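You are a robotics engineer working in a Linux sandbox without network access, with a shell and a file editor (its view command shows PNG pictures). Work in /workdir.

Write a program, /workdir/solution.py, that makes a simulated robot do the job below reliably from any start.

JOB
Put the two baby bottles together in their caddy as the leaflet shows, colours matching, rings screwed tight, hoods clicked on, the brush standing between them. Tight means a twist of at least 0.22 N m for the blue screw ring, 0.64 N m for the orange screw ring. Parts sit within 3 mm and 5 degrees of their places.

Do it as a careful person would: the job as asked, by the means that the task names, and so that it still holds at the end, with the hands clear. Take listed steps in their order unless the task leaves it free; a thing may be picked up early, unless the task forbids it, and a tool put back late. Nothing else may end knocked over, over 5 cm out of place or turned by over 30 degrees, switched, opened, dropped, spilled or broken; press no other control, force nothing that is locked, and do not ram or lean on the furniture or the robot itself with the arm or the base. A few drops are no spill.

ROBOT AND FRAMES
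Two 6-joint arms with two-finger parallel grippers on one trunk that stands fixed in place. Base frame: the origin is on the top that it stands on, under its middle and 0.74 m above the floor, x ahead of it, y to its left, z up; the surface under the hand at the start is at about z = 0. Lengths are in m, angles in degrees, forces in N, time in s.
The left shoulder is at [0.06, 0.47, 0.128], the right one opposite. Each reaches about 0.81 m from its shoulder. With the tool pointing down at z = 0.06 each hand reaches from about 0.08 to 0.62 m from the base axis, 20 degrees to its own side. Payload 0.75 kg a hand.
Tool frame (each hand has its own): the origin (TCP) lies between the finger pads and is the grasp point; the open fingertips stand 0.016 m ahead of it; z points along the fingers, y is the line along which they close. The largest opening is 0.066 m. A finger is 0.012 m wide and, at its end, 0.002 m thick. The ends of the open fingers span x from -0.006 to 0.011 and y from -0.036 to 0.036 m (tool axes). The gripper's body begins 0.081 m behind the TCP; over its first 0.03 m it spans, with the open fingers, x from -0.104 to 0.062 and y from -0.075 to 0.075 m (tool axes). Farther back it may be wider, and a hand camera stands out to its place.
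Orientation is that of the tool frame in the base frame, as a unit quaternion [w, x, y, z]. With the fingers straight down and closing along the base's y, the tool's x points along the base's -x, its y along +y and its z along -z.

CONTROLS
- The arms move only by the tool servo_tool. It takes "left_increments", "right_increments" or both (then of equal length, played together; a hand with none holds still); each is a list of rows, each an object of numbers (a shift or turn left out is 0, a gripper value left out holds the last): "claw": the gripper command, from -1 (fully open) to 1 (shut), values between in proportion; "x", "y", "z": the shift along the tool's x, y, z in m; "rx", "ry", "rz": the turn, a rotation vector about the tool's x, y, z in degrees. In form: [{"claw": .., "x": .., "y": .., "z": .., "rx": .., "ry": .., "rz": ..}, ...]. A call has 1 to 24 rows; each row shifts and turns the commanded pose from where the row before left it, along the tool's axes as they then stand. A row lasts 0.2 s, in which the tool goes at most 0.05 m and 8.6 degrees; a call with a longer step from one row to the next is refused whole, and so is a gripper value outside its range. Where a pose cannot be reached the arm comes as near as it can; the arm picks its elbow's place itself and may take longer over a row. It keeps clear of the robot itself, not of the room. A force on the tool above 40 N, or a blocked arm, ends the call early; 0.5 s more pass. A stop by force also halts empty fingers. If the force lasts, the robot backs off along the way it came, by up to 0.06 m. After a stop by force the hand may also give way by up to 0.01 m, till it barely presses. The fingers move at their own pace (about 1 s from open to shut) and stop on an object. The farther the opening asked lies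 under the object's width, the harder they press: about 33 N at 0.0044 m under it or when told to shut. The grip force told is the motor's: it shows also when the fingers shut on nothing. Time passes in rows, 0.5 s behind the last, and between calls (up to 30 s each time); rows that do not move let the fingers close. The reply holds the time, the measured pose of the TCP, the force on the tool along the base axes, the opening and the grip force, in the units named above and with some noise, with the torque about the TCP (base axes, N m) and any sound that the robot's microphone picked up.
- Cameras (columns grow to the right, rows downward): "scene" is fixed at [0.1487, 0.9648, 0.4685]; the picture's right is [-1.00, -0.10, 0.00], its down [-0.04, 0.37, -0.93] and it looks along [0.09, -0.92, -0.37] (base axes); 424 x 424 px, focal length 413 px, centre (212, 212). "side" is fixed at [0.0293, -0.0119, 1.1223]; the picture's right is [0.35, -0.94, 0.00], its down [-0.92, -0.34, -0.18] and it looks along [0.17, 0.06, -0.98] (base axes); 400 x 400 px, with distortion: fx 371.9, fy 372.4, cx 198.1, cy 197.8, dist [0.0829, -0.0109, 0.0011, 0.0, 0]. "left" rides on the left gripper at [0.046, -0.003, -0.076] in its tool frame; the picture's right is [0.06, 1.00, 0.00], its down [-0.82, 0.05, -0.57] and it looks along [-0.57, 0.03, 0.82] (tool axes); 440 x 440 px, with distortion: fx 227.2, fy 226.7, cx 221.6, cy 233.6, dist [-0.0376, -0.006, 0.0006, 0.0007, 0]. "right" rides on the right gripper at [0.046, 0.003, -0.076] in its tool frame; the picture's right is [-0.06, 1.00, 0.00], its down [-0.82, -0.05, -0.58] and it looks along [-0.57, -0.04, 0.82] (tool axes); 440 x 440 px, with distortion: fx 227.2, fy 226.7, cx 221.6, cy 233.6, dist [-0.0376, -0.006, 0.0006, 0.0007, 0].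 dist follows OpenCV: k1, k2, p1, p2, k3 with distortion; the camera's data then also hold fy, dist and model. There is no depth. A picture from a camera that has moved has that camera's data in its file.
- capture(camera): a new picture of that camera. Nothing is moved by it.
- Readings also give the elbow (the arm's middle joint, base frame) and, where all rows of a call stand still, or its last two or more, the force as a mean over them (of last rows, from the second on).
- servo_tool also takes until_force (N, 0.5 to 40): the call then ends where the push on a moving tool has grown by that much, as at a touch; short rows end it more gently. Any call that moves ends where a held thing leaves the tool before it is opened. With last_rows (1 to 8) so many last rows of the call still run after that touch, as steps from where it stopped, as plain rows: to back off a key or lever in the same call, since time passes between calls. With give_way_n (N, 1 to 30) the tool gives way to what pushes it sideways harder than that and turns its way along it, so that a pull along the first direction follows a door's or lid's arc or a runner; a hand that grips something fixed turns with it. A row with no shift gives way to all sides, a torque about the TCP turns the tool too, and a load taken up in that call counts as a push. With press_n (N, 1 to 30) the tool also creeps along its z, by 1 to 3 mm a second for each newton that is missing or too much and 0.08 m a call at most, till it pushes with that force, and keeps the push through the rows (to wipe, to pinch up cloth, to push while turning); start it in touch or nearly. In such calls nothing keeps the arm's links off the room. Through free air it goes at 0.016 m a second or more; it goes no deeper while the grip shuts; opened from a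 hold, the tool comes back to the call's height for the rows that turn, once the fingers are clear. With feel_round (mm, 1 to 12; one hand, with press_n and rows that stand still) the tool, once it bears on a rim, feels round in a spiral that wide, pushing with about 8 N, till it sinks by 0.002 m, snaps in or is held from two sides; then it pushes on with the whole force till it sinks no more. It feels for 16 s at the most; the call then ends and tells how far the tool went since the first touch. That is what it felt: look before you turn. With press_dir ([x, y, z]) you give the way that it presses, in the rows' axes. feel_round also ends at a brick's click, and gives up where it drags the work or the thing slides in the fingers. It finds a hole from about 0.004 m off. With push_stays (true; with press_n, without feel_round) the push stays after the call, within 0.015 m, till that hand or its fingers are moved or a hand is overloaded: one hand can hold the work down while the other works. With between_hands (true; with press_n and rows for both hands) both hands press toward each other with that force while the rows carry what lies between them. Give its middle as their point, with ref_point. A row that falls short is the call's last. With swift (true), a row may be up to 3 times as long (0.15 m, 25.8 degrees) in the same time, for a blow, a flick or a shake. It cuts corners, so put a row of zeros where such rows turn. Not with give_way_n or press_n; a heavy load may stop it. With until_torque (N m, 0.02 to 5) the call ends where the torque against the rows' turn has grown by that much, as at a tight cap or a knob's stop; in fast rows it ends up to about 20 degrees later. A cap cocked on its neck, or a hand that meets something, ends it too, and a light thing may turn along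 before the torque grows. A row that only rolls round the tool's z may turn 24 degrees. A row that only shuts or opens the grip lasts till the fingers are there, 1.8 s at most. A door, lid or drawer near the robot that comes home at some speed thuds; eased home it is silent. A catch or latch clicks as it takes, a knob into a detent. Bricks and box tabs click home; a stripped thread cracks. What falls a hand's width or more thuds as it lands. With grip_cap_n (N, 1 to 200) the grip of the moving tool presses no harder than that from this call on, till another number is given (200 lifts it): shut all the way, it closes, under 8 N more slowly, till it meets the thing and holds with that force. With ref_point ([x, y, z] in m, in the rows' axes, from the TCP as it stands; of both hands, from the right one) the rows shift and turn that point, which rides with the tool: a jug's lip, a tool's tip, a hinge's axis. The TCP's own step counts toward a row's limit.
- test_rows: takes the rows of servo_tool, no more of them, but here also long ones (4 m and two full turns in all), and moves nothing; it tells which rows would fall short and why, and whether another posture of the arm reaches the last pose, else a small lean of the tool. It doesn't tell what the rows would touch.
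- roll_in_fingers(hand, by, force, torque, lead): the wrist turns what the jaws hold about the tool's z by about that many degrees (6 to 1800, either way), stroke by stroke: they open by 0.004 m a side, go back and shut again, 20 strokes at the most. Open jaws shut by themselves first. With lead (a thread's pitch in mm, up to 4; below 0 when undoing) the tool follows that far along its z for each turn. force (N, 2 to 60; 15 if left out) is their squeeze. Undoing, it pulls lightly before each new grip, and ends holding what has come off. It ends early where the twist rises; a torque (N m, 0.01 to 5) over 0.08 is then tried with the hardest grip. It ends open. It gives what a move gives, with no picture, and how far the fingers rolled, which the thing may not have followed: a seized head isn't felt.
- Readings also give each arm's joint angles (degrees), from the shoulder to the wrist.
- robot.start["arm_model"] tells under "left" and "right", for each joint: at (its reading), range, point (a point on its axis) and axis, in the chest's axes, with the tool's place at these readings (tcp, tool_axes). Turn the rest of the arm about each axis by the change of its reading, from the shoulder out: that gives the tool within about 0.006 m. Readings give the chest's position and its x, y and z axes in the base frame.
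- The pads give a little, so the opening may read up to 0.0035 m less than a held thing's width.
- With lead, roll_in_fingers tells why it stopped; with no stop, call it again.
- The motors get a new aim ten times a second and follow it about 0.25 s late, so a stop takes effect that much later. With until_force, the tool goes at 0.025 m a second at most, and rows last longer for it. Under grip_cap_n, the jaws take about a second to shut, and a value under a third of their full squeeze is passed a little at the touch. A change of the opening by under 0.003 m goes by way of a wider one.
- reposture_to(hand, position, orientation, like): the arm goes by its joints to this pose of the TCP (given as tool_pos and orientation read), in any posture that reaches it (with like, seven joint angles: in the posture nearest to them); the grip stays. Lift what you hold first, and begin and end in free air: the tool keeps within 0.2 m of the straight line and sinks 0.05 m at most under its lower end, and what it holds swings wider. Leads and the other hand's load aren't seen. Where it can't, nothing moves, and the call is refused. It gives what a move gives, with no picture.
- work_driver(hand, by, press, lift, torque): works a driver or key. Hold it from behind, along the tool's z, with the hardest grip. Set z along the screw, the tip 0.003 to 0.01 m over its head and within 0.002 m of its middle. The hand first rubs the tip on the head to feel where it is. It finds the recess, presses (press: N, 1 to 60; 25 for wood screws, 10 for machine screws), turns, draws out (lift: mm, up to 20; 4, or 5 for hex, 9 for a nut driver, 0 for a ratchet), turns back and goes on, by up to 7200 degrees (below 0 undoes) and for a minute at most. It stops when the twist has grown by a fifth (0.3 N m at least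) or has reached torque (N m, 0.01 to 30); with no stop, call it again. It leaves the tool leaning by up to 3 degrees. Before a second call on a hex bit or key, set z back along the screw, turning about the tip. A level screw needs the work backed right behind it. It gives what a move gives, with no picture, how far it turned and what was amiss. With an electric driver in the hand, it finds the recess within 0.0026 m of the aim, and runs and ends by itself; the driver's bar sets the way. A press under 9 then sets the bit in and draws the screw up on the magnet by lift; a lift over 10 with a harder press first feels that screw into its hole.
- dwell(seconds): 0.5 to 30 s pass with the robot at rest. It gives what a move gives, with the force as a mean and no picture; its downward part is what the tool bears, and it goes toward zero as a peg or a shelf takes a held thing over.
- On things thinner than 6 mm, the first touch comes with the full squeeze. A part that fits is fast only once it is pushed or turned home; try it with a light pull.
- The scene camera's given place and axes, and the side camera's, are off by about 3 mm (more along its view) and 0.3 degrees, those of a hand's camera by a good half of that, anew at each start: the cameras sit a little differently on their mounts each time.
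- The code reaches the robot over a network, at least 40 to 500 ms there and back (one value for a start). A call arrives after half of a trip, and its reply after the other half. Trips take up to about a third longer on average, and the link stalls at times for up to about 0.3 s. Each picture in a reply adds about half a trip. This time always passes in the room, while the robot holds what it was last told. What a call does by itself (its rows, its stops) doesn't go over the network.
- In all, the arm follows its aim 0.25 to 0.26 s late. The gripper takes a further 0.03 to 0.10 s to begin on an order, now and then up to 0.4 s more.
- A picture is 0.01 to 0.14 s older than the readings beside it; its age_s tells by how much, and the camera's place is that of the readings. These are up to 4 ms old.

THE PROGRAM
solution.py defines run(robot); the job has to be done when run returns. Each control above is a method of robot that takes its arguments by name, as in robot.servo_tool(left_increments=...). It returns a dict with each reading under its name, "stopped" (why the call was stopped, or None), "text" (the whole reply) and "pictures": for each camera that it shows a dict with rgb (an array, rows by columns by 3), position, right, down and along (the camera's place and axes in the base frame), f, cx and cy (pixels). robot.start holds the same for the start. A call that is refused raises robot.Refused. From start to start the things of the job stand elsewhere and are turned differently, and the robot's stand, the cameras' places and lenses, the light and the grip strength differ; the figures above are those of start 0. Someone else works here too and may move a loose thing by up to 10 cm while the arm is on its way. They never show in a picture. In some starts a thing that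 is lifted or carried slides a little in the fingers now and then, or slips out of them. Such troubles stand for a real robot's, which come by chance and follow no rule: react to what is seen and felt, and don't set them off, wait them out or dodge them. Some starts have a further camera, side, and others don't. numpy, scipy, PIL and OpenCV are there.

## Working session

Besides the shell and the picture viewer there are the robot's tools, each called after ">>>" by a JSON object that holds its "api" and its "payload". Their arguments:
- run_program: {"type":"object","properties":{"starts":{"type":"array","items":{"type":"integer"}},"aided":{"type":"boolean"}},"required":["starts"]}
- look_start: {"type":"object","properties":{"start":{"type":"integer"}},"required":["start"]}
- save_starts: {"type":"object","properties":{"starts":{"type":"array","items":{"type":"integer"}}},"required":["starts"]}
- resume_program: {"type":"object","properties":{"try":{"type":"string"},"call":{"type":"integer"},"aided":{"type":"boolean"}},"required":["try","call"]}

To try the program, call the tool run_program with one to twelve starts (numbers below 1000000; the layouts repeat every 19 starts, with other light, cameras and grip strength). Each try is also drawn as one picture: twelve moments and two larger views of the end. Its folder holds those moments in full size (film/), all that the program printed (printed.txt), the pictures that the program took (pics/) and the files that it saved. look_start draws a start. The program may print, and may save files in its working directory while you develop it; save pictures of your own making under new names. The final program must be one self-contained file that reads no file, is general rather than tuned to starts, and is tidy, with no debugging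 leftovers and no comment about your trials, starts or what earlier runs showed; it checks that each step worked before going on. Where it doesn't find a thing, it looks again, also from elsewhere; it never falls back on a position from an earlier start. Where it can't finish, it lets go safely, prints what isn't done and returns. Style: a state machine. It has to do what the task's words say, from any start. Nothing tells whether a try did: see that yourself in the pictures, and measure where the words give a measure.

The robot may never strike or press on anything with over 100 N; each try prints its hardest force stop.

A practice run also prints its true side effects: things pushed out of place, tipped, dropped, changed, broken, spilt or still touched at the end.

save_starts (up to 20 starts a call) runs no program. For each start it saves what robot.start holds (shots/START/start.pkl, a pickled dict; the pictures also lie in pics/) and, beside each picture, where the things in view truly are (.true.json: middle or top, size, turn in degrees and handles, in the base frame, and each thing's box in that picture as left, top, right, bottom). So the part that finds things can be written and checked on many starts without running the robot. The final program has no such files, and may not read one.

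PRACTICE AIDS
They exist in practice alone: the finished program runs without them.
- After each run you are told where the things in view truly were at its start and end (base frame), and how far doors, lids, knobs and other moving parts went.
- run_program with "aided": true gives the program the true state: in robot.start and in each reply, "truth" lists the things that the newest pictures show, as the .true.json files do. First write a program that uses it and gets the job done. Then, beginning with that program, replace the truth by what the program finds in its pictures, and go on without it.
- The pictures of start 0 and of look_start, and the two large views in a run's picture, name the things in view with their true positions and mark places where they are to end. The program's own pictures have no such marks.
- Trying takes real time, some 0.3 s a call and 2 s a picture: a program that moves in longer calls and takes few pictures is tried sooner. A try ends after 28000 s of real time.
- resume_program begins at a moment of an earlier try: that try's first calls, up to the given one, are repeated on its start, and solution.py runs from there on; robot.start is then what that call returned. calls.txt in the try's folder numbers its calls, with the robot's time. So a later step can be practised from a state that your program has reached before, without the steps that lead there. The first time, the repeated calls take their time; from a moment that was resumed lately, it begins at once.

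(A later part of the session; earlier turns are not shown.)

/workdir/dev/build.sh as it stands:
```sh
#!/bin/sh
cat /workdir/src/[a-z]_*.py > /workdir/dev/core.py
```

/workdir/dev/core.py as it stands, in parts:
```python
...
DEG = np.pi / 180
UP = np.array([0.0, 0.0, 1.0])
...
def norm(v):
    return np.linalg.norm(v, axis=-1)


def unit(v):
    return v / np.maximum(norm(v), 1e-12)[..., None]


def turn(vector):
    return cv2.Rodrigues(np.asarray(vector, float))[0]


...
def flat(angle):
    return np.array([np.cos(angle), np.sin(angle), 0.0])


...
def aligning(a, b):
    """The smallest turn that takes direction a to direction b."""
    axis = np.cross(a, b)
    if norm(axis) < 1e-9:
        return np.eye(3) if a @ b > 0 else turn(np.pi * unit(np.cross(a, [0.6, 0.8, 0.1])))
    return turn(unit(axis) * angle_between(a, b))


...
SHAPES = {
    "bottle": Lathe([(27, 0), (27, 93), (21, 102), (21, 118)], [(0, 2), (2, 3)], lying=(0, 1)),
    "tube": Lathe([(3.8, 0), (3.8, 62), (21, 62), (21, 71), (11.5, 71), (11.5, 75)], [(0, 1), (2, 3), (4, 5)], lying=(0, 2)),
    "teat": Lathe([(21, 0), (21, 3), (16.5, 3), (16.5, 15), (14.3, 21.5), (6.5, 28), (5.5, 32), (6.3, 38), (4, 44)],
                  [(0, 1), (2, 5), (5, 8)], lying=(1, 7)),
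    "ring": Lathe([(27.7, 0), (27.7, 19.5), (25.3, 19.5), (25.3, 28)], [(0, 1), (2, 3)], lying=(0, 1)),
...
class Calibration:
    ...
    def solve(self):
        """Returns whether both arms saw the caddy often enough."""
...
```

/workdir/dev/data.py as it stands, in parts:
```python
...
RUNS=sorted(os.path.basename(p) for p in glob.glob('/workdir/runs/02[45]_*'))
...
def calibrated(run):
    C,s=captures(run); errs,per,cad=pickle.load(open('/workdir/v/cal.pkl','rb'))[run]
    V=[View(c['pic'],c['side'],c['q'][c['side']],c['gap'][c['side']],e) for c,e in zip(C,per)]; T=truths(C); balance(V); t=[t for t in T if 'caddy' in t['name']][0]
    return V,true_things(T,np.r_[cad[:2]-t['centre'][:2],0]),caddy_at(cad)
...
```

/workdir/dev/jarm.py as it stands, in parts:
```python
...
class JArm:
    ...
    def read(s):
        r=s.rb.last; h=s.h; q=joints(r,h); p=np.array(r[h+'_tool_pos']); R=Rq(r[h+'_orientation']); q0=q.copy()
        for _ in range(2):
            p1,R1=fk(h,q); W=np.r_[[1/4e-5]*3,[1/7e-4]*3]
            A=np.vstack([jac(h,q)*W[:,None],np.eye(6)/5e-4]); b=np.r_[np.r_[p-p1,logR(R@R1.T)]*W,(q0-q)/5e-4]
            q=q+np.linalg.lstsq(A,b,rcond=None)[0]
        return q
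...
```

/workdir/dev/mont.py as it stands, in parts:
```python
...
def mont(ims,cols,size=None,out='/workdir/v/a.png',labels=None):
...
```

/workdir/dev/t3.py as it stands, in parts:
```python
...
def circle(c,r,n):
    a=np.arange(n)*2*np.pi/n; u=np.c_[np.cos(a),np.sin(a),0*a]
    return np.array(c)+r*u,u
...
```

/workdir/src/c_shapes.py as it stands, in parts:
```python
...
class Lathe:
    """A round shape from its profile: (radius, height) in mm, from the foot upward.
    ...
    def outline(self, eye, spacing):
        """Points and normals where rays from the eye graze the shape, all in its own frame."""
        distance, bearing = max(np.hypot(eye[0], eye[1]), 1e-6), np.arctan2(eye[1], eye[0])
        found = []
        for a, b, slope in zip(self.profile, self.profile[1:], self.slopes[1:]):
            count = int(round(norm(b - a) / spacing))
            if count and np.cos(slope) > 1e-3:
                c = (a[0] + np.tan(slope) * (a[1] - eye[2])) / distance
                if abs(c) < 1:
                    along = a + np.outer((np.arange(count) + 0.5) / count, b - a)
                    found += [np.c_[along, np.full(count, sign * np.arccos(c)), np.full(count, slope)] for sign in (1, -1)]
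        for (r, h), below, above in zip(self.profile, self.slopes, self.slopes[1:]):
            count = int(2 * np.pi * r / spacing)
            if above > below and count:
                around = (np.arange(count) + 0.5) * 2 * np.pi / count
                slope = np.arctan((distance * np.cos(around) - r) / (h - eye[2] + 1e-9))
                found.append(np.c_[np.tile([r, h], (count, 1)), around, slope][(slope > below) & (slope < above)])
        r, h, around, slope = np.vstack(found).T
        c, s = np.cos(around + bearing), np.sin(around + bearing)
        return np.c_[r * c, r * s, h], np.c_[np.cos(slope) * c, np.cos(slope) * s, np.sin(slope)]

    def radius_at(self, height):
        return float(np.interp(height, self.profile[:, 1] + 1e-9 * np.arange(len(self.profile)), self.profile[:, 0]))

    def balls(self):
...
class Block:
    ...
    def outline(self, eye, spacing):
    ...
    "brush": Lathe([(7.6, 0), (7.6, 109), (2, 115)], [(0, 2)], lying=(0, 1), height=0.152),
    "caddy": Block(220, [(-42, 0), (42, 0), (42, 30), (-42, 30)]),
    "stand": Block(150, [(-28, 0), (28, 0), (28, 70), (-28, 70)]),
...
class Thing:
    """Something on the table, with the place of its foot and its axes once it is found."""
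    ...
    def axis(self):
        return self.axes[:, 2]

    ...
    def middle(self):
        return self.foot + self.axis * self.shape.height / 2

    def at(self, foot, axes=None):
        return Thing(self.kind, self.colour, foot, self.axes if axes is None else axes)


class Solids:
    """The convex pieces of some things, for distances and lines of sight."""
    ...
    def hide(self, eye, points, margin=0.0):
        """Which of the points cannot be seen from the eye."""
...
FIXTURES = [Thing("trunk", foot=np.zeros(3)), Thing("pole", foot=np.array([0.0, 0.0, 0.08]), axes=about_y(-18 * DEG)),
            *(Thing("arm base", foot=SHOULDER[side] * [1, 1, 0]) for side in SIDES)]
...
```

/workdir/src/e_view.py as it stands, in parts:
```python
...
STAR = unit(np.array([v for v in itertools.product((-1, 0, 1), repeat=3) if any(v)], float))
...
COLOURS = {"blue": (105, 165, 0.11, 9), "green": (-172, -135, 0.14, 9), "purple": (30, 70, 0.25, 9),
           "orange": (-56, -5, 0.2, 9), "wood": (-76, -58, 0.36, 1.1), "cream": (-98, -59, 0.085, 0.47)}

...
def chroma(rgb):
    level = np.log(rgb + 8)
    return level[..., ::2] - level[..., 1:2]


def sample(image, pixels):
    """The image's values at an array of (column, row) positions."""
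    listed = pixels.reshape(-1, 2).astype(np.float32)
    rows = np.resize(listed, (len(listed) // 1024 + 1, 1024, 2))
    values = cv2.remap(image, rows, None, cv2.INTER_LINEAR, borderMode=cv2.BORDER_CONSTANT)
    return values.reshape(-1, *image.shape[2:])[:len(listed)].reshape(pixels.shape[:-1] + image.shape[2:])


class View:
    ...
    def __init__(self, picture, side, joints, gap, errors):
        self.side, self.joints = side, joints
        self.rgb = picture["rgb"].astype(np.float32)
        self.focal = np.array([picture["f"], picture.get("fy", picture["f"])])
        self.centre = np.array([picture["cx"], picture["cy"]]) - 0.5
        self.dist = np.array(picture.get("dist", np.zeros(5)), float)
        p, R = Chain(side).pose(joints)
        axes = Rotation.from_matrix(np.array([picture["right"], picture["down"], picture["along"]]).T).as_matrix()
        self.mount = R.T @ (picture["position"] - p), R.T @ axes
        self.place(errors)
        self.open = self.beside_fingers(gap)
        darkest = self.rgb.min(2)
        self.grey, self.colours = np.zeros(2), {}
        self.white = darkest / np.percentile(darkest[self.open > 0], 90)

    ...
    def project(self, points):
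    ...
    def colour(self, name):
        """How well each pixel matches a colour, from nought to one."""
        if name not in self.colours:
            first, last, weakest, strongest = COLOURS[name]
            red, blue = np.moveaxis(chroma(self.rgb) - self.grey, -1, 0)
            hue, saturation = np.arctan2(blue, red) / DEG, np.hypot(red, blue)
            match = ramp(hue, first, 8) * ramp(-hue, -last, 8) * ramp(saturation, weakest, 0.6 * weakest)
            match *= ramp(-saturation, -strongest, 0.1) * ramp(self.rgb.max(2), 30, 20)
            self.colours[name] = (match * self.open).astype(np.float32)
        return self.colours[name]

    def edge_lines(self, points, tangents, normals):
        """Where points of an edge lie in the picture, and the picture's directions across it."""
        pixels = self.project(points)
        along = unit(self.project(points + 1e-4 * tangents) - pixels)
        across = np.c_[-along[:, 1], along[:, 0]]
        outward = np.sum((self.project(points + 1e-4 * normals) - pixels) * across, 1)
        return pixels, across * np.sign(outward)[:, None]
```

View /workdir/v/a.png

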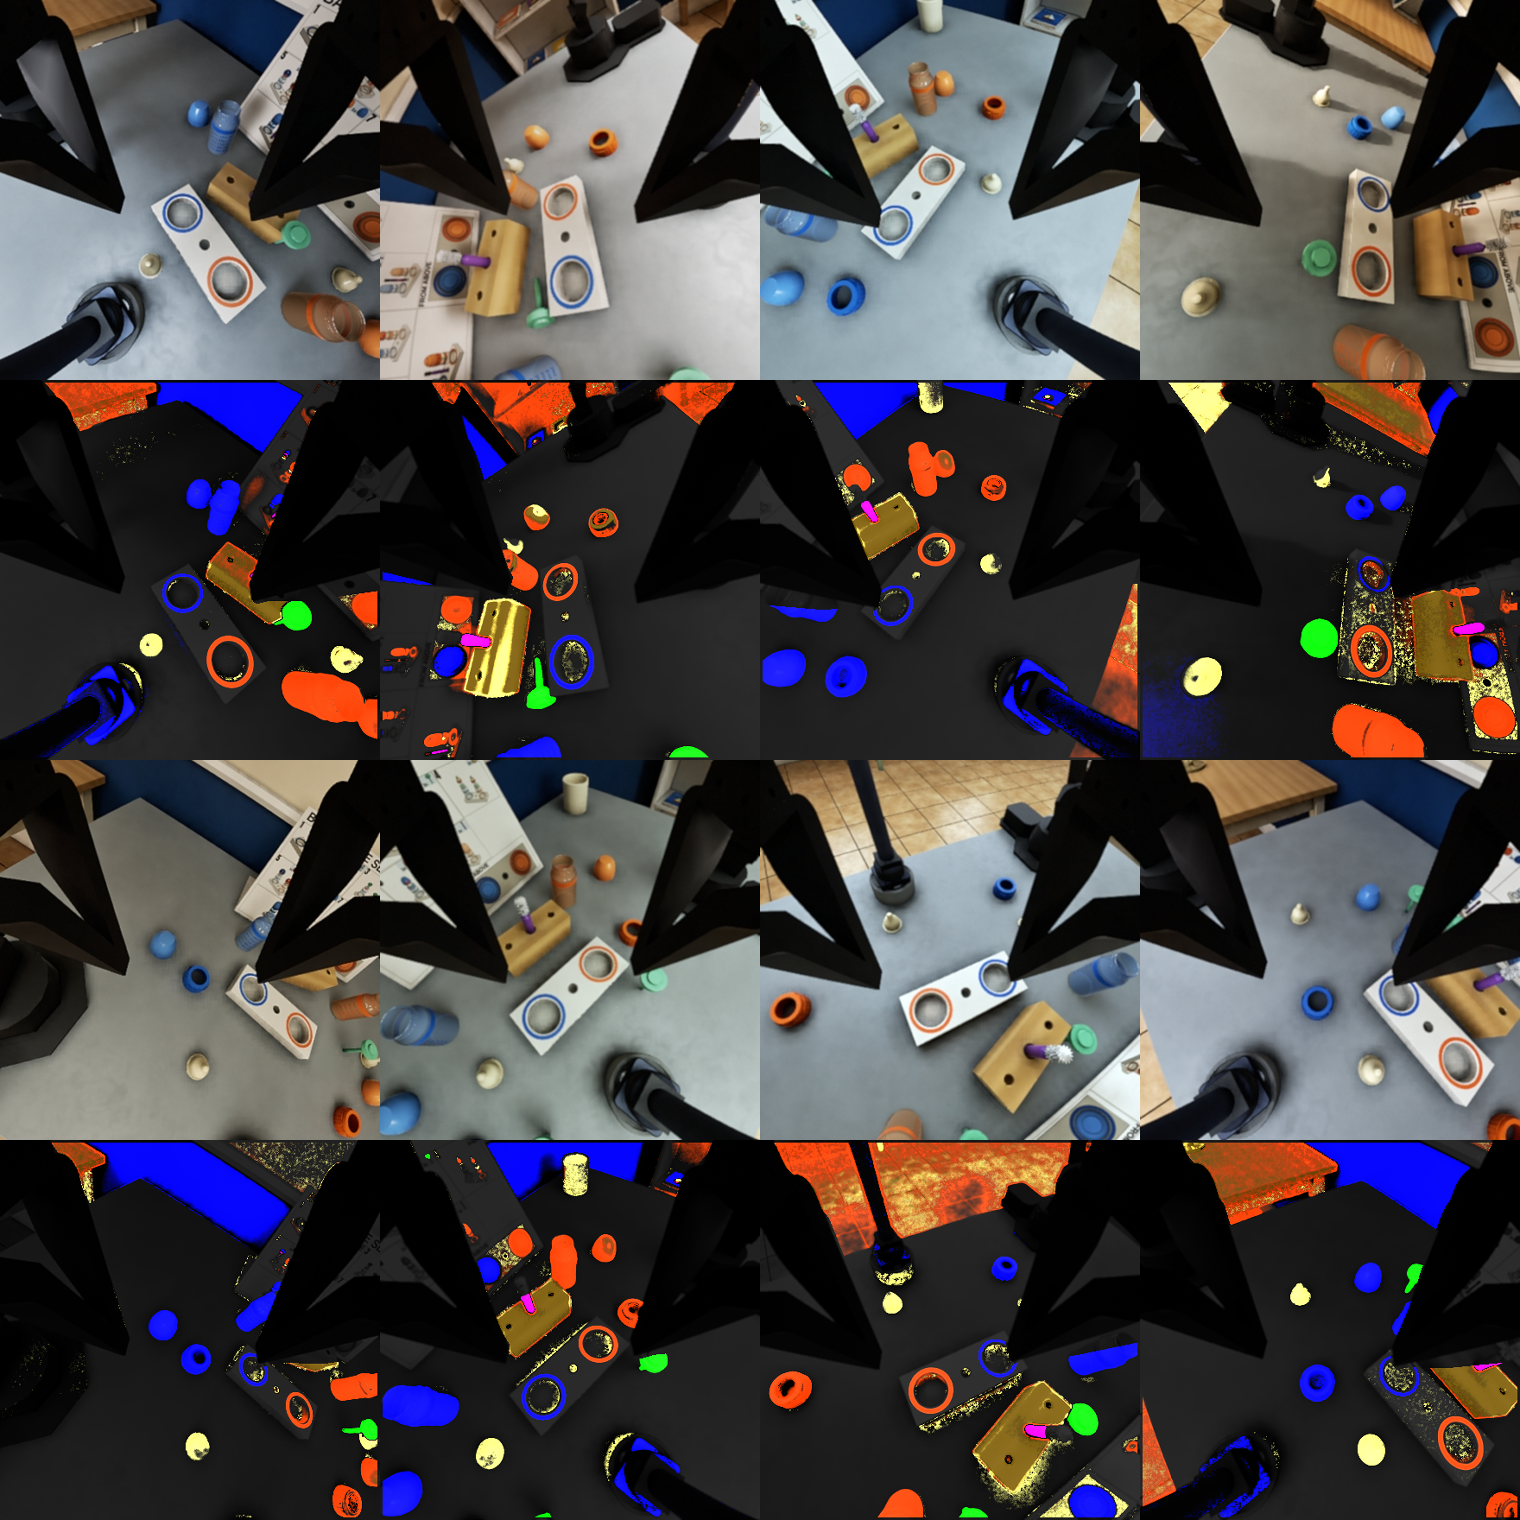

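```bash
cd /workdir; python3 - <<'E'
s=open('src/e_view.py').read()
s=s.replace('''"orange": (-56, -5, 0.2, 9), "wood": (-76, -58, 0.36, 1.1), "cream": (-98, -59, 0.085, 0.47)}''','''"orange": (-66, -5, 0.2, 9), "wood": (-78, -56, 0.3, 1.2), "cream": (-100, -56, 0.08, 0.47)}''')
s=s.replace('''        self.white = darkest''','''        self.tints = self.rgb @ np.array([[0.1, 0.1, 0.1], [0.7, -0.7, 0], [0.4, 0.4, -0.8]], np.float32).T
        self.white = darkest''')
s=s.replace("chroma(self.rgb) - self.grey","chroma(cv2.GaussianBlur(self.rgb, (0, 0), 0.6)) - self.grey")
open('src/e_view.py','w').write(s)
s=open('src/c_shapes.py').read()
s=s.replace('''        return np.c_[r * c, r * s, h], np.c_[np.cos(slope) * c, np.cos(slope) * s, np.sin(slope)]
''','''        points, normals = np.c_[r * c, r * s, h], np.c_[np.cos(slope) * c, np.cos(slope) * s, np.sin(slope)]
        outermost = ~self.pierced(eye, points + 0.0008 * normals)
        return points[outermost], normals[outermost]

    def pierced(self, eye, points):
        """Which of the rays from the eye through the points meet the shape."""
        rays = points - eye
        crossings = eye[:2] + ((self.profile[:, 1] - eye[2]) / (rays[:, 2:] + 1e-9))[..., None] * rays[:, None, :2]
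        nearest = eye - rays * (rays[:, :2] @ eye[:2] / (norm(rays[:, :2]) ** 2 + 1e-12))[:, None]
        return (norm(crossings) < self.profile[:, 0]).any(1) | (norm(nearest[:, :2]) < self.radius_at(nearest[:, 2]))
''')
s=s.replace('''        return float(np.interp(height, self.profile[:, 1] + 1e-9 * np.arange(len(self.profile)), self.profile[:, 0]))
''','''        return np.interp(height, self.profile[:, 1] + 1e-9 * np.arange(len(self.profile)), self.profile[:, 0], 0, 0)

    def lowest(self, axis):
        """How far the shape reaches below its foot when its axis points this way."""
        return float((self.profile @ [norm(axis[:2]), -axis[2]]).max())
''')
s=s.replace('''    "caddy": Block''','''    "print": Lathe([(30, 0), (30, 0.5)], [(0, 1)]),
    "caddy": Block''')
open('src/c_shapes.py','w').write(s)
E
cat > src/g_find.py <<'E'


ON_TABLE = np.array([0.02, 0.02, 1e-5, 1e-4, 1e-4, 0.4])
LOOSELY = np.array([0.01, 0.01, 0.006, 0.05, 0.05, 0.05])
PROBE_HEIGHTS = (0.013, 0.03, 0.064, 0.092)


def outline_in(view, thing, solids, spacing):
    """The visible outline of a thing: its points, their pixels and the directions out of it."""
    scale = norm(thing.middle - view.eye) / view.focal[0]
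    points, normals = thing.shape.outline((view.eye - thing.foot) @ thing.axes, spacing * scale)
    points, normals = points @ thing.axes.T + thing.foot, normals @ thing.axes.T
    if not len(points):
        return points, np.zeros((0, 2)), np.zeros((0, 2))
    pixels, across = view.edge_lines(points, unit(np.cross(points - view.eye, normals)), normals)
    seen = (sample(view.open, pixels) > 0.99) & ~solids.hide(view.eye, points + 0.001 * normals)
    return points[seen], pixels[seen], across[seen]


def best_views(views, point, count):
    """The nearest views that have the point in the open."""
    showing = [view for view in views if sample(view.open, view.project(point + 0.02 * STAR)).mean() > 0.4]
    return sorted(showing, key=lambda view: norm(view.eye - point))[:count]


def slid_into_colour(thing, views, solids, reach, count=5):
    """Slides a thing over the table until its outline best encloses its colour; with a score."""
    shifts = np.mgrid[-count:count + 1, -count:count + 1, 0:1].reshape(3, -1).T * reach / count
    total, number = np.zeros(len(shifts)), np.zeros(len(shifts))
    for view in views:
        scale = norm(thing.middle - view.eye) / view.focal[0]
        points, _, across = outline_in(view, thing, solids, max(3.0, 0.005 / scale))
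        if len(points):
            pixels, gap = view.project(points + shifts[:, None]), across * max(2.0, 0.7 * reach / count / scale)
            colour = view.colour(thing.colour)
            total += (sample(colour, pixels - gap) - sample(colour, pixels + gap)).sum(1)
            number += len(points)
    scores = total / (number + 10)
    return thing.at(thing.foot + shifts[scores.argmax()]), scores.max()


def colour_edges(view, colour, pixels, across, reach):
    """For each pixel, the offset to the edge where the colour ends, and how clear that edge is."""
    steps = np.arange(-reach - 3, reach + 3.01, 0.5)
    spots = pixels[:, None] + steps[:, None] * across[:, None]
    along = across[:, None, ::-1] * [1, -1]
    tints = sum(sample(view.tints, spots + shift * along) for shift in (-1, 0, 1)) / 3
    match, steps = sample(view.colour(colour), spots), steps[6:-6]
    change = norm(tints[:, 8:-4] - tints[:, 4:-8]) * (sample(view.open, spots[:, 10:-2]) > 0.99)
    fitting = (0.1 + 0.9 * match[:, 2:-10]) * (1 - 0.7 * match[:, 12:])
    peaks = np.pad((change[:, 1:-1] >= change[:, :-2]) & (change[:, 1:-1] > change[:, 2:]), ((0, 0), (1, 1)))
    merit = peaks * fitting * np.minimum(change, 10 + 0.2 * change)
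    best = np.clip(np.argmax(merit * np.exp(-0.5 * (steps / (1.2 * reach)) ** 2), 1), 1, len(steps) - 2)
    rows = np.arange(len(pixels))
    a, b, c = (change[rows, best + i] for i in (-1, 0, 1))
    offsets = steps[best] + 0.5 * np.clip(0.5 * (a - c) / np.minimum(a - 2 * b + c, -1e-6), -1, 1)
    return offsets, np.clip(merit[rows, best] / 6 - 0.15, 0, 1)


def fitted(thing, views, solids, spread, reaches=(4, 2.5, 2, 2), frame=np.eye(3)):
    """Fits a thing's outline to the edges in the views, shifting and turning it within the spread.

    Returns it with its support: the share of its visible outline that lies on an edge.
    """
    x, pivot, start, support = np.zeros(6), thing.middle, thing, 0.0
    for reach in reaches:
        H, g, hits, shown = np.diag(spread ** -2.0), x / spread ** 2, 0.0, 12
        for view in views:
            points, pixels, across = outline_in(view, thing, solids, 2.0)
            if len(points) < 5:
                continue
            offsets, clear = colour_edges(view, thing.colour, pixels, across, reach)
            pull = np.array([np.sum((view.project(points + 1e-5 * e) - pixels) * across, 1) / 1e-5 for e in np.eye(3)]).T
            J = np.c_[pull @ frame, np.cross(points - thing.middle, pull) @ frame]
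            weight = 0.3 * clear / ((reach / 4) ** 2 + offsets ** 2)
            H, g = H + J.T * weight @ J, g - J.T * weight @ offsets
            hits, shown = hits + np.sum(clear * np.exp(-0.5 * (offsets / 0.8) ** 2)), shown + len(points)
        x, support = x - np.linalg.solve(H, g), hits / shown
        swing = turn(frame @ x[3:])
        thing = start.at(pivot + frame @ x[:3] + swing @ (start.foot - pivot), swing @ start.axes)
    return thing, support


def colour_spots(colour, views, centre, reach, cell=0.006):
    """Places on the table above which most of the views see a colour, the likeliest first."""
    low, high = np.maximum(centre[:2] - reach, [-0.12, -0.6]), np.minimum(centre[:2] + reach, [0.68, 0.6])
    spots = []
    for height in PROBE_HEIGHTS:
        grid = np.moveaxis(np.mgrid[low[0]:high[0]:cell, low[1]:high[1]:cell, height:1:1][..., 0], 0, -1)
        votes, voters = np.zeros(grid.shape[:2], np.float32), np.full(grid.shape[:2], 0.02 * len(views) ** 1.5, np.float32)
        for view in views:
            pixels, weight = view.project(grid), np.minimum(0.4 / norm(grid - view.eye), 1.3) ** 2
            votes += weight * sample(view.colour(colour), pixels)
            voters += weight * sample(view.open, pixels)
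        share = cv2.GaussianBlur(votes / voters, (0, 0), 0.009 / cell)
        peaks = (share == cv2.dilate(share, np.ones((7, 7)))) & (share > 0.25)
        spots += zip(share[peaks], grid[peaks])
    distinct = []
    for _, spot in sorted(spots, key=lambda s: -s[0]):
        if all(norm(spot[:2] - other[:2]) > 0.018 for other in distinct):
            distinct.append(spot)
    return distinct


def resting(part, spot, axis):
    """The part at rest on the table with its middle above the spot."""
    foot = spot - axis * part.shape.height / 2
    return part.at(np.r_[foot[:2], part.shape.lowest(axis)], aligning(UP, axis))


def rest_axes(part, fallen):
    """The directions that a part's axis can have on the table."""
    if not fallen:
        return [UP]
    (r0, h0), (r1, h1) = part.shape.profile[list(part.shape.lying)]
    rise = np.arctan2(r1 - r0, h1 - h0)
    return [-UP] + [np.cos(rise) * flat(a) + np.sin(rise) * UP for a in np.arange(0, 360, 20) * DEG]


def guesses_at(part, spot, fallen):
    """The poses worth trying for a part at a spot, each with the freedom it has."""
    guesses = [(resting(part, spot, axis), ON_TABLE) for axis in rest_axes(part, fallen)]
    if part.kind == "tube" and not fallen:
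        guesses.append((part.at(np.r_[spot[:2], 0.011]), LOOSELY))
    if part.kind == "brush" and not fallen:
        guesses = [(part.at(np.r_[spot[:2], 0.006]), ON_TABLE)]
    return guesses


def best_fit(guesses, views, solids, reach=0.024):
    """The best of some guessed poses of a thing after fitting it, with its support."""
    views = best_views(views, guesses[0][0].middle, 8)
    rough = [(*slid_into_colour(thing, views[:5], solids, reach), spread) for thing, spread in guesses]
    best = None, 0.0
    for thing, score, spread in sorted(rough, key=lambda r: -r[1])[:3]:
        if score > 0.12:
            thing, _ = slid_into_colour(thing, views, solids, reach / 6, 3)
            best = max(best, fitted(thing, views, solids, spread), key=lambda fit: fit[1])
    return best
E
sh dev/build.sh; cd dev; export OMP_NUM_THREADS=1 OPENBLAS_NUM_THREADS=1; cat > t18.py <<'E'
from data import *
import sys
for run in RUNS[:int(sys.argv[1])]:
    V,TT,cad=calibrated(run); print(run); t0=time.time()
    for col,kinds in(('blue',('bottle','hood','ring')),('orange',('bottle','hood','ring')),('green',('tube',)),('cream',('teat',)),('purple',('brush',))):
        sp=colour_spots(col,V,np.array([.25,0,0]),.6); o=[]
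        for s in sp:
            near=min(TT,key=lambda t:norm(t.centre[:2]-s[:2])); d=norm(near.centre[:2]-s[:2])
            sol=Solids(FIXTURES+[cad]+[t for t in TT if t.kind=='stand']); r=[]
            for k in kinds:
                th,su=best_fit(guesses_at(Thing(k,col),s,False),V,sol); r.append('%.2f'%su+(' e%.1f'%(norm(th.middle[:2]-near.centre[:2])*1000) if th and near.kind==k and d<.03 else ''))
            o.append((near.kind if d<.03 else '%.2f,%.2f'%tuple(s[:2]))+'['+' '.join(r)+']')
        print('  ',col,*o)
    print('  %.1fs'%(time.time()-t0))
E
python3 t18.py 4
```

```text
024_start6
   blue bottle[0.49 e1.2 0.20 0.22] hood[0.27 0.67 e1.5 0.58] ring[0.32 0.53 0.79 e1.1] 0.45,-0.07[0.08 0.12 0.11] ring[0.33 0.54 0.79 e1.0] 0.55,0.31[0.00 0.00 0.00] 0.35,0.20[0.07 0.00 0.12] 0.58,-0.32[0.00 0.00 0.00] 0.59,0.29[0.00 0.00 0.00] 0.61,-0.33[0.00 0.00 0.00] 0.65,0.31[0.00 0.00 0.00] 0.68,0.30[0.08 0.13 0.14] 0.60,0.56[0.00 0.00 0.00] 0.55,0.44[0.00 0.00 0.00] 0.66,-0.32[0.00 0.00 0.00] 0.59,0.38[0.00 0.00 0.00] 0.59,0.52[0.00 0.00 0.00] 0.68,-0.31[0.00 0.06 0.06] 0.67,-0.38[0.00 0.08 0.08] 0.43,-0.07[0.00 0.12 0.10] 0.47,0.10[0.00 0.00 0.00] 0.64,0.59[0.00 0.00 0.00] 0.01,-0.02[0.20 0.00 0.00] 0.16,0.05[0.12 0.17 0.00] 0.16,0.33[0.00 0.00 0.10] 0.16,0.07[0.12 0.21 0.00] 0.13,0.22[0.00 0.00 0.00]
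   orange bottle[0.73 e0.6 0.33 0.39] 0.29,0.05[0.23 0.51 0.51] hood[0.29 0.69 e1.2 0.60] 0.26,0.05[0.18 0.31 0.40] 0.44,-0.18[0.00 0.15 0.13] brush[0.12 0.61 0.53] brush[0.20 0.52 0.46] 0.28,-0.04[0.15 0.24 0.24] 0.31,-0.05[0.23 0.54 0.54] ring[0.32 0.59 0.82 e1.0] 0.50,-0.50[0.18 0.19 0.19] ring[0.33 0.59 0.83 e0.9] 0.52,-0.52[0.21 0.19 0.19] teat[0.00 0.00 0.15] 0.44,0.06[0.00 0.00 0.10] 0.14,-0.07[0.13 0.20 0.07] -0.10,0.18[0.00 0.00 0.00] 0.17,-0.10[0.00 0.32 0.00] 0.28,0.57[0.00 0.00 0.00] -0.11,-0.17[0.00 0.00 0.00] 0.25,0.59[0.00 0.00 0.00] 0.21,-0.08[0.08 0.26 0.02] 0.37,0.59[0.00 0.00 0.00] 0.26,-0.56[0.00 0.00 0.00] 0.46,-0.26[0.00 0.00 0.00] 0.27,-0.60[0.00 0.00 0.00] 0.30,-0.26[0.00 0.00 0.00] -0.12,0.29[0.00 0.00 0.00] 0.21,-0.58[0.00 0.00 0.00] -0.12,0.34[0.00 0.00 0.00] -0.09,-0.35[0.00 0.00 0.00] 0.42,-0.16[0.00 0.00 0.00] 0.14,-0.58[0.00 0.00 0.00] 0.47,-0.24[0.00 0.11 0.00] 0.43,-0.21[0.00 0.15 0.13] -0.12,0.08[0.00 0.00 0.00] -0.12,0.21[0.00 0.00 0.00] 0.26,-0.32[0.00 0.00 0.00] -0.10,-0.25[0.00 0.00 0.00] -0.12,-0.27[0.00 0.00 0.00] 0.22,-0.60[0.00 0.00 0.00] 0.17,0.58[0.00 0.00 0.00] -0.12,-0.10[0.00 0.00 0.00] 0.14,-0.56[0.00 0.00 0.00] 0.44,-0.04[0.00 0.00 0.00] -0.02,0.52[0.00 0.00 0.00] 0.12,-0.60[0.00 0.00 0.00] 0.46,0.24[0.00 0.00 0.00] -0.05,0.56[0.00 0.00 0.00] 0.47,0.19[0.00 0.00 0.00] -0.12,-0.05[0.00 0.00 0.00]
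   green tube[0.76 e1.0] tube[0.17 e0.9]
   cream teat[0.83 e0.7] teat[0.76 e1.7] 0.50,-0.51[0.14] 0.52,-0.52[0.13] 0.44,-0.12[0.00] 0.04,0.01[0.00] -0.11,0.19[0.00] 0.26,-0.55[0.00]
   purple brush[0.52 e0.6]
  21.5s
024_start7
   blue bottle[0.53 e0.3 0.23 0.26] hood[0.28 0.68 e1.3 0.63] 0.49,0.05[0.00 0.15 0.11] ring[0.33 0.57 0.81 e1.1] ring[0.32 0.57 0.82 e0.8] 0.59,-0.34[0.00 0.00 0.00] 0.59,0.51[0.00 0.00 0.00] 0.64,-0.34[0.00 0.00 0.00] 0.65,-0.30[0.00 0.00 0.00] 0.58,-0.57[0.00 0.00 0.00] 0.64,-0.38[0.00 0.00 0.00] 0.64,0.55[0.00 0.00 0.00] 0.41,-0.59[0.00 0.00 0.00] 0.51,0.05[0.00 0.15 0.11] 0.52,-0.59[0.00 0.00 0.00] 0.64,0.42[0.00 0.00 0.00] 0.68,-0.33[0.00 0.00 0.00] 0.61,0.35[0.00 0.00 0.00] 0.63,0.34[0.00 0.00 0.00] 0.68,-0.29[0.00 0.00 0.00] 0.26,0.11[0.00 0.25 0.00] 0.20,0.10[0.07 0.22 0.00] 0.46,-0.60[0.00 0.00 0.00] 0.23,0.37[0.09 0.13 0.15] 0.68,0.34[0.00 0.00 0.00] 0.54,-0.60[0.00 0.00 0.00] 0.66,-0.54[0.00 0.00 0.00] 0.50,0.22[0.00 0.00 0.00] 0.63,-0.59[0.00 0.00 0.00] 0.47,0.05[0.00 0.13 0.00] 0.68,0.52[0.00 0.00 0.00] 0.68,0.46[0.00 0.00 0.00] 0.26,0.10[0.00 0.25 0.00] 0.26,0.31[0.00 0.00 0.00] ring[0.32 0.57 0.81 e0.9] 0.68,-0.60[0.00 0.00 0.00]
   orange bottle[0.70 e0.5 0.28 0.32] hood[0.30 0.75 e0.3 0.66] 0.49,-0.05[0.00 0.18 0.16] ring[0.36 0.65 0.87 e0.6] ring[0.37 0.67 0.87 e0.6] ring[0.36 0.67 0.87 e0.6] 0.48,-0.01[0.00 0.09 0.10] 0.40,0.07[0.15 0.20 0.19] 0.32,-0.01[0.21 0.36 0.35] brush[0.06 0.03 0.05] brush[0.13 0.24 0.48] 0.38,-0.01[0.12 0.22 0.19] 0.36,-0.02[0.13 0.22 0.45] 0.34,0.00[0.21 0.31 0.40] 0.47,-0.05[0.00 0.00 0.00] -0.12,-0.24[0.00 0.00 0.00] -0.12,-0.21[0.00 0.00 0.00] 0.20,-0.03[0.07 0.27 0.00] 0.39,0.58[0.00 0.00 0.00] 0.58,-0.48[0.23 0.18 0.18] 0.31,0.58[0.00 0.00 0.00] 0.37,0.13[0.00 0.32 0.17] 0.49,0.19[0.00 0.12 0.00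] -0.12,-0.02[0.00 0.00 0.00] 0.37,0.08[0.10 0.37 0.00] 0.62,-0.51[0.00 0.00 0.00] 0.62,-0.48[0.23 0.17 0.17] 0.48,0.08[0.00 0.00 0.00] 0.49,-0.18[0.00 0.00 0.00] 0.24,0.59[0.00 0.00 0.00] teat[0.00 0.00 0.00] 0.53,-0.13[0.00 0.00 0.00] 0.19,0.57[0.00 0.00 0.00] -0.12,-0.07[0.00 0.00 0.00] 0.11,-0.57[0.00 0.00 0.00] 0.14,-0.58[0.00 0.00 0.00] -0.12,0.02[0.00 0.00 0.00] 0.10,0.59[0.00 0.00 0.00] 0.37,0.59[0.00 0.00 0.00] 0.68,-0.51[0.00 0.10 0.00] 0.27,-0.03[0.00 0.06 0.15] 0.49,0.33[0.00 0.00 0.00] -0.10,0.08[0.00 0.00 0.00] -0.12,-0.29[0.00 0.00 0.00] -0.12,-0.39[0.00 0.00 0.00] 0.36,0.18[0.00 0.00 0.00] -0.11,0.47[0.00 0.00 0.00] 0.61,0.29[0.00 0.00 0.00] -0.10,-0.41[0.00 0.00 0.00] -0.02,0.54[0.00 0.00 0.00] 0.53,0.32[0.00 0.00 0.00] -0.12,0.43[0.00 0.00 0.00] 0.26,-0.57[0.00 0.00 0.00] 0.14,-0.60[0.00 0.00 0.00] 0.19,-0.60[0.00 0.00 0.00] -0.05,0.43[0.00 0.00 0.00]
   green tube[0.84 e0.1] tube[0.00]
   cream 0.56,-0.47[0.20] 0.34,0.10[0.20] teat[0.77 e1.0] 0.59,-0.47[0.21] -0.12,0.29[0.00] 0.55,-0.46[0.21] teat[0.54 e0.4] 0.50,-0.01[0.00] -0.10,0.25[0.00] brush[0.00] 0.52,-0.46[0.00] 0.60,-0.50[0.14] -0.08,0.14[0.00] -0.10,0.35[0.00] -0.12,-0.17[0.00] hood[0.14] -0.08,-0.13[0.00] -0.04,0.22[0.00] -0.12,0.07[0.00] 0.35,0.02[0.29] -0.12,0.23[0.00] 0.37,0.01[0.14] tube[0.00] -0.06,-0.23[0.00] 0.37,0.08[0.00] 0.22,0.10[0.06] -0.12,-0.06[0.00] -0.12,0.20[0.00] -0.12,0.01[0.00] -0.10,-0.35[0.00] 0.49,0.00[0.00] -0.12,0.40[0.00] 0.52,-0.01[0.00] 0.22,0.13[0.13] -0.10,0.02[0.00]
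   purple brush[0.65 e0.5]
  21.3s
025_start38
   blue bottle[0.53 e0.6 0.24 0.25] hood[0.35 0.82 e0.5 0.73] ring[0.34 0.50 0.80 e1.0] 0.56,0.07[0.10 0.12 0.10] ring[0.34 0.50 0.80 e1.0] 0.62,-0.32[0.00 0.00 0.00] 0.68,-0.31[0.00 0.00 0.00] 0.62,-0.22[0.00 0.00 0.00] 0.61,0.39[0.00 0.00 0.00] 0.49,-0.60[0.00 0.00 0.00] 0.55,-0.59[0.00 0.00 0.00] 0.68,0.56[0.00 0.00 0.00] 0.61,-0.60[0.00 0.00 0.00] 0.58,0.23[0.00 0.00 0.00] 0.68,-0.43[0.00 0.00 0.00] 0.65,0.40[0.00 0.00 0.00] 0.66,0.51[0.00 0.00 0.00] 0.68,0.59[0.00 0.00 0.00] 0.68,0.34[0.00 0.00 0.00] 0.29,0.39[0.00 0.13 0.12] 0.52,0.05[0.00 0.00 0.00] 0.28,0.08[0.05 0.21 0.02] ring[0.34 0.50 0.80 e1.0]
   orange bottle[0.69 e0.3 0.34 0.38] hood[0.29 0.62 e0.6 0.53] 0.40,0.08[0.20 0.38 0.41] brush[0.15 0.48 0.55] 0.55,-0.04[0.09 0.17 0.14] ring[0.34 0.50 0.79 e1.1] ring[0.34 0.48 0.80 e1.2] -0.07,0.05[0.00 0.00 0.00] -0.09,0.05[0.00 0.00 0.00] -0.08,-0.05[0.00 0.00 0.00] -0.10,-0.05[0.00 0.11 0.13] -0.07,0.12[0.00 0.00 0.00] -0.08,-0.10[0.00 0.00 0.00] -0.12,-0.07[0.10 0.11 0.14] -0.09,0.17[0.00 0.00 0.00] -0.12,0.19[0.00 0.14 0.16] -0.11,-0.11[0.10 0.13 0.14] -0.07,-0.14[0.00 0.00 0.00] 0.45,0.01[0.15 0.22 0.10] -0.12,0.08[0.10 0.11 0.14] -0.11,0.33[0.15 0.14 0.17] -0.06,-0.19[0.00 0.00 0.00] -0.12,0.35[0.14 0.16 0.21] -0.12,0.01[0.11 0.12 0.13] -0.12,0.22[0.08 0.13 0.14] -0.09,0.31[0.00 0.00 0.00] brush[0.00 0.24 0.22] -0.10,-0.18[0.18 0.16 0.16] 0.44,-0.29[0.30 0.69 0.58] 0.27,-0.04[0.08 0.35 0.00] -0.08,-0.25[0.00 0.00 0.00] -0.12,-0.31[0.00 0.13 0.16] -0.12,-0.20[0.18 0.15 0.15] -0.12,0.31[0.00 0.00 0.16] -0.11,0.37[0.15 0.18 0.19] 0.23,0.58[0.00 0.00 0.00] -0.07,-0.34[0.00 0.00 0.00] -0.09,0.51[0.00 0.00 0.00] 0.56,0.20[0.00 0.09 0.00] 0.32,-0.07[0.13 0.34 0.00] 0.19,0.59[0.00 0.00 0.00] -0.04,0.52[0.00 0.00 0.00]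 0.41,-0.31[0.00 0.00 0.00] 0.52,-0.03[0.00 0.00 0.00] 0.28,0.59[0.00 0.00 0.00] 0.29,-0.08[0.11 0.35 0.02] 0.35,0.59[0.00 0.00 0.00] 0.33,-0.05[0.12 0.33 0.00] 0.18,-0.22[0.00 0.00 0.00] teat[0.00 0.00 0.00] -0.12,0.59[0.00 0.00 0.00]
   green tube[0.74 e0.4] tube[0.64 e0.4] tube[0.74 e0.4] tube[0.63 e0.4]
   cream teat[0.85 e1.0] teat[0.84 e0.7] 0.56,0.02[0.12] 0.55,0.02[0.07] 0.61,-0.46[0.19] 0.04,-0.01[0.00] 0.55,0.00[0.09] 0.29,0.08[0.02] 0.47,0.01[0.09] 0.53,-0.46[0.00] 0.31,0.11[0.06] -0.12,0.36[0.00] 0.68,0.00[0.13] 0.64,0.02[0.08] 0.51,0.01[0.07] -0.12,0.19[0.00] 0.46,0.07[0.10] -0.12,0.09[0.00] teat[0.85 e1.1] 0.16,-0.58[0.00] -0.10,0.16[0.00] -0.12,0.28[0.00] 0.49,0.01[0.07] -0.07,0.23[0.00] 0.64,-0.04[0.05] 0.22,0.58[0.00] 0.53,0.08[0.07]
   purple brush[0.73 e0.4]
  22.1s
025_start39
   blue bottle[0.62 e1.1 0.28 0.29] hood[0.35 0.74 e2.5 0.66] ring[0.29 0.44 0.78 e1.5] ring[0.28 0.45 0.79 e1.5] 0.55,-0.05[0.10 0.15 0.11] 0.61,0.34[0.00 0.00 0.00] 0.62,-0.34[0.00 0.00 0.00] 0.65,0.34[0.00 0.00 0.00] 0.34,0.19[0.35 0.74 0.66] 0.67,-0.32[0.00 0.00 0.00] 0.65,-0.42[0.00 0.00 0.00] 0.68,0.45[0.00 0.00 0.00] 0.36,0.18[0.00 0.00 0.10] 0.57,0.11[0.00 0.00 0.00] 0.68,-0.43[0.00 0.00 0.00] 0.68,-0.52[0.00 0.00 0.00] 0.27,0.24[0.00 0.00 0.00] 0.23,0.02[0.09 0.19 0.00] 0.26,0.22[0.00 0.00 0.00] 0.28,0.13[0.00 0.00 0.00] 0.51,-0.03[0.00 0.00 0.00] 0.02,-0.02[0.25 0.00 0.00] 0.29,0.03[0.10 0.27 0.00]
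   orange hood[0.26 0.72 e1.3 0.59] bottle[0.65 e1.5 0.31 0.36] 0.35,-0.13[0.19 0.30 0.48] 0.55,-0.16[0.09 0.13 0.13] ring[0.35 0.53 0.84 e1.0] ring[0.35 0.55 0.84 e1.0] -0.06,-0.17[0.00 0.00 0.00] -0.08,-0.13[0.00 0.00 0.00] -0.12,-0.06[0.00 0.00 0.00] -0.07,-0.10[0.00 0.00 0.00] brush[0.21 0.64 0.65] -0.12,0.07[0.08 0.11 0.12] -0.10,0.06[0.00 0.00 0.11] -0.10,-0.19[0.11 0.13 0.17] -0.08,-0.23[0.00 0.00 0.00] -0.12,-0.26[0.09 0.15 0.16] -0.07,0.11[0.00 0.00 0.00] -0.10,-0.21[0.12 0.16 0.18] -0.11,0.34[0.10 0.13 0.17] -0.12,-0.16[0.00 0.14 0.16] -0.12,-0.13[0.00 0.12 0.13] -0.08,0.28[0.00 0.00 0.00] -0.12,0.29[0.00 0.00 0.00] 0.39,0.59[0.00 0.00 0.00] -0.12,0.26[0.00 0.00 0.00] 0.36,-0.16[0.23 0.15 0.39] -0.09,-0.25[0.08 0.14 0.00] 0.23,0.56[0.00 0.00 0.00] 0.36,-0.20[0.00 0.00 0.00] -0.07,0.22[0.00 0.00 0.00] -0.08,0.14[0.00 0.00 0.00] -0.07,0.18[0.00 0.00 0.00] 0.23,-0.10[0.06 0.26 0.04] 0.38,-0.04[0.12 0.59 0.56] -0.12,0.13[0.00 0.14 0.16] 0.42,-0.07[0.00 0.23 0.24] -0.10,0.24[0.00 0.00 0.00] 0.56,0.08[0.00 0.11 0.00] -0.10,0.19[0.00 0.00 0.00] 0.24,-0.13[0.00 0.25 0.02] -0.08,0.44[0.00 0.00 0.00] -0.08,0.51[0.00 0.00 0.00] -0.11,0.22[0.08 0.09 0.12] -0.04,0.45[0.00 0.00 0.00] 0.14,0.59[0.00 0.00 0.00] 0.37,-0.35[0.00 0.12 0.10] -0.12,-0.36[0.00 0.00 0.11] 0.31,0.59[0.00 0.00 0.00] 0.25,0.59[0.00 0.00 0.00] 0.35,0.59[0.00 0.00 0.00] -0.12,0.38[0.13 0.16 0.20] 0.30,-0.10[0.00 0.28 0.00] 0.10,0.56[0.00 0.00 0.00] -0.12,0.59[0.00 0.00 0.00] -0.11,0.31[0.08 0.00 0.00] 0.26,-0.13[0.00 0.25 0.05] 0.51,-0.19[0.00 0.00 0.00] 0.55,0.59[0.00 0.00 0.00] 0.23,-0.27[0.00 0.00 0.00] 0.51,-0.14[0.00 0.00 0.00] hood[0.26 0.72 e1.3 0.59]
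   green tube[0.72 e1.8] tube[0.66 e2.7] tube[0.66 e2.7]
   cream teat[0.62 e1.4] teat[0.70 e0.2] 0.53,-0.10[0.07] 0.56,-0.10[0.06] 0.62,-0.55[0.19] 0.60,-0.55[0.16] 0.62,-0.60[0.21] -0.10,0.05[0.00] -0.10,0.35[0.00] -0.12,-0.17[0.00] 0.63,-0.58[0.19] -0.07,-0.12[0.00] -0.12,0.07[0.00] 0.14,-0.58[0.00] -0.10,0.28[0.00] -0.12,0.22[0.00] 0.53,-0.25[0.00] -0.06,0.35[0.00] -0.07,0.11[0.00] 0.40,-0.14[0.05] 0.08,0.57[0.00] 0.44,-0.05[0.05] -0.08,-0.19[0.00] 0.52,-0.08[0.07]
   purple brush[0.71 e1.4]
  23.0s
```

```bash
cd /workdir/dev; export OMP_NUM_THREADS=1 OPENBLAS_NUM_THREADS=1; cat > t19.py <<'E'
from data import *
from mont import mont
def gather(th,views,sol,S,maxd=.33):
    for v in views:
        d=norm(v.eye-th.middle)
        if d>maxd: continue
        P,px,ac=outline_in(v,th,sol,2.0)
        if len(P)<5: continue
        off,cl=colour_edges(v,th.colour,px,ac,3); pull=np.array([np.sum((v.project(P+1e-5*e)-px)*ac,1)/1e-5 for e in np.eye(3)]).T
        n=unit(pull)@th.axes; L=(P-th.foot)@th.axes; mm=off/norm(pull)
        S.setdefault(th.kind,[]).append(np.c_[norm(L[:,:2]),L[:,2],np.arcsin(np.clip(n[:,2],-1,1)),mm,off,np.full(len(P),d)][cl>.7])
def show(S):
    ims=[]
    for k,l in S.items():
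        X=np.vstack(l); sh=SHAPES[k]; sc=560/(sh.profile[-1,1]+.012); im=np.full((600,380,3),255,np.uint8); f=lambda r,h:(int(20+r*min(sc,11000)),int(570-h*sc))
        for r,h,s,m,_,_ in X[np.random.permutation(len(X))[:5000]]: cv2.circle(im,f(r+m*np.cos(s),h+m*np.sin(s)),0,(0,0,255),-1)
        cv2.polylines(im,[np.array([f(*p) for p in sh.profile])],False,(255,0,0)); ims.append(im); o=[]
        for i,p in enumerate(sh.profile):
            at=norm(X[:,:2]-p)<1e-5
            for lo,hi in((-2,-.9),(-.9,-.3),(-.3,.3),(.3,.9),(.9,2)):
                m=at&(X[:,2]>lo)&(X[:,2]<=hi)
                if m.sum()>25: o.append('v%d(%.0f):%.1f'%(i,np.median(X[m,2])/DEG,np.median(X[m,3])*1000))
            if i+1<len(sh.profile):
                m=(X[:,1]>p[1]+1e-5)&(X[:,1]<sh.profile[i+1,1]-1e-5)
                if m.sum()>25: o.append('S%d:%.1f'%(i,np.median(X[m,3])*1000))
        print(k,*o)
    mont(ims,len(ims),260,labels=list(S))
if __name__=='__main__':
  S={}
  for run in RUNS:
    V,TT,cad=calibrated(run)
    for t in TT:
        if t.kind in('caddy','stand','leaflet') or t.tilt>3: continue
        sol=Solids(FIXTURES+[o for o in TT if o is not t]); th,su=fitted(t,best_views(V,t.middle,10),sol,ON_TABLE if t.foot[2]<.008 else LOOSELY)
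        gather(th,V,sol,S,.36)
  show(S)
E
python3 t19.py
```

```text
bottle v0(-28):-2.0 v0(-8):-0.7 S0:0.2 v1(8):0.0 v1(25):-0.3 S1:0.4 S2:0.8 v3(12):0.3 v3(34):0.3 v3(57):0.5
tube v0(-11):-0.3 S0:0.2 v2(-29):0.1 v2(-9):-0.1 S2:0.2 v3(7):0.2 v3(28):0.2
teat v0(-25):-0.5 v0(-6):0.0 S0:0.2 v1(7):0.1 v1(20):0.5 v3(15):0.7 S3:0.6 v4(26):0.7 S7:0.3 v8(31):-0.1
brush S0:0.2
ring v0(-24):-0.6 v0(-11):-0.1 S0:0.3 v1(7):0.1 v1(20):0.3 v3(12):0.2 v3(34):-0.4
hood v0(-25):-0.2 v0(-8):-0.0 S0:0.3 v1(6):-0.0 S1:-0.0 v2(15):-0.3 v2(24):-0.5 S2:-0.8 v3(38):-1.5
```

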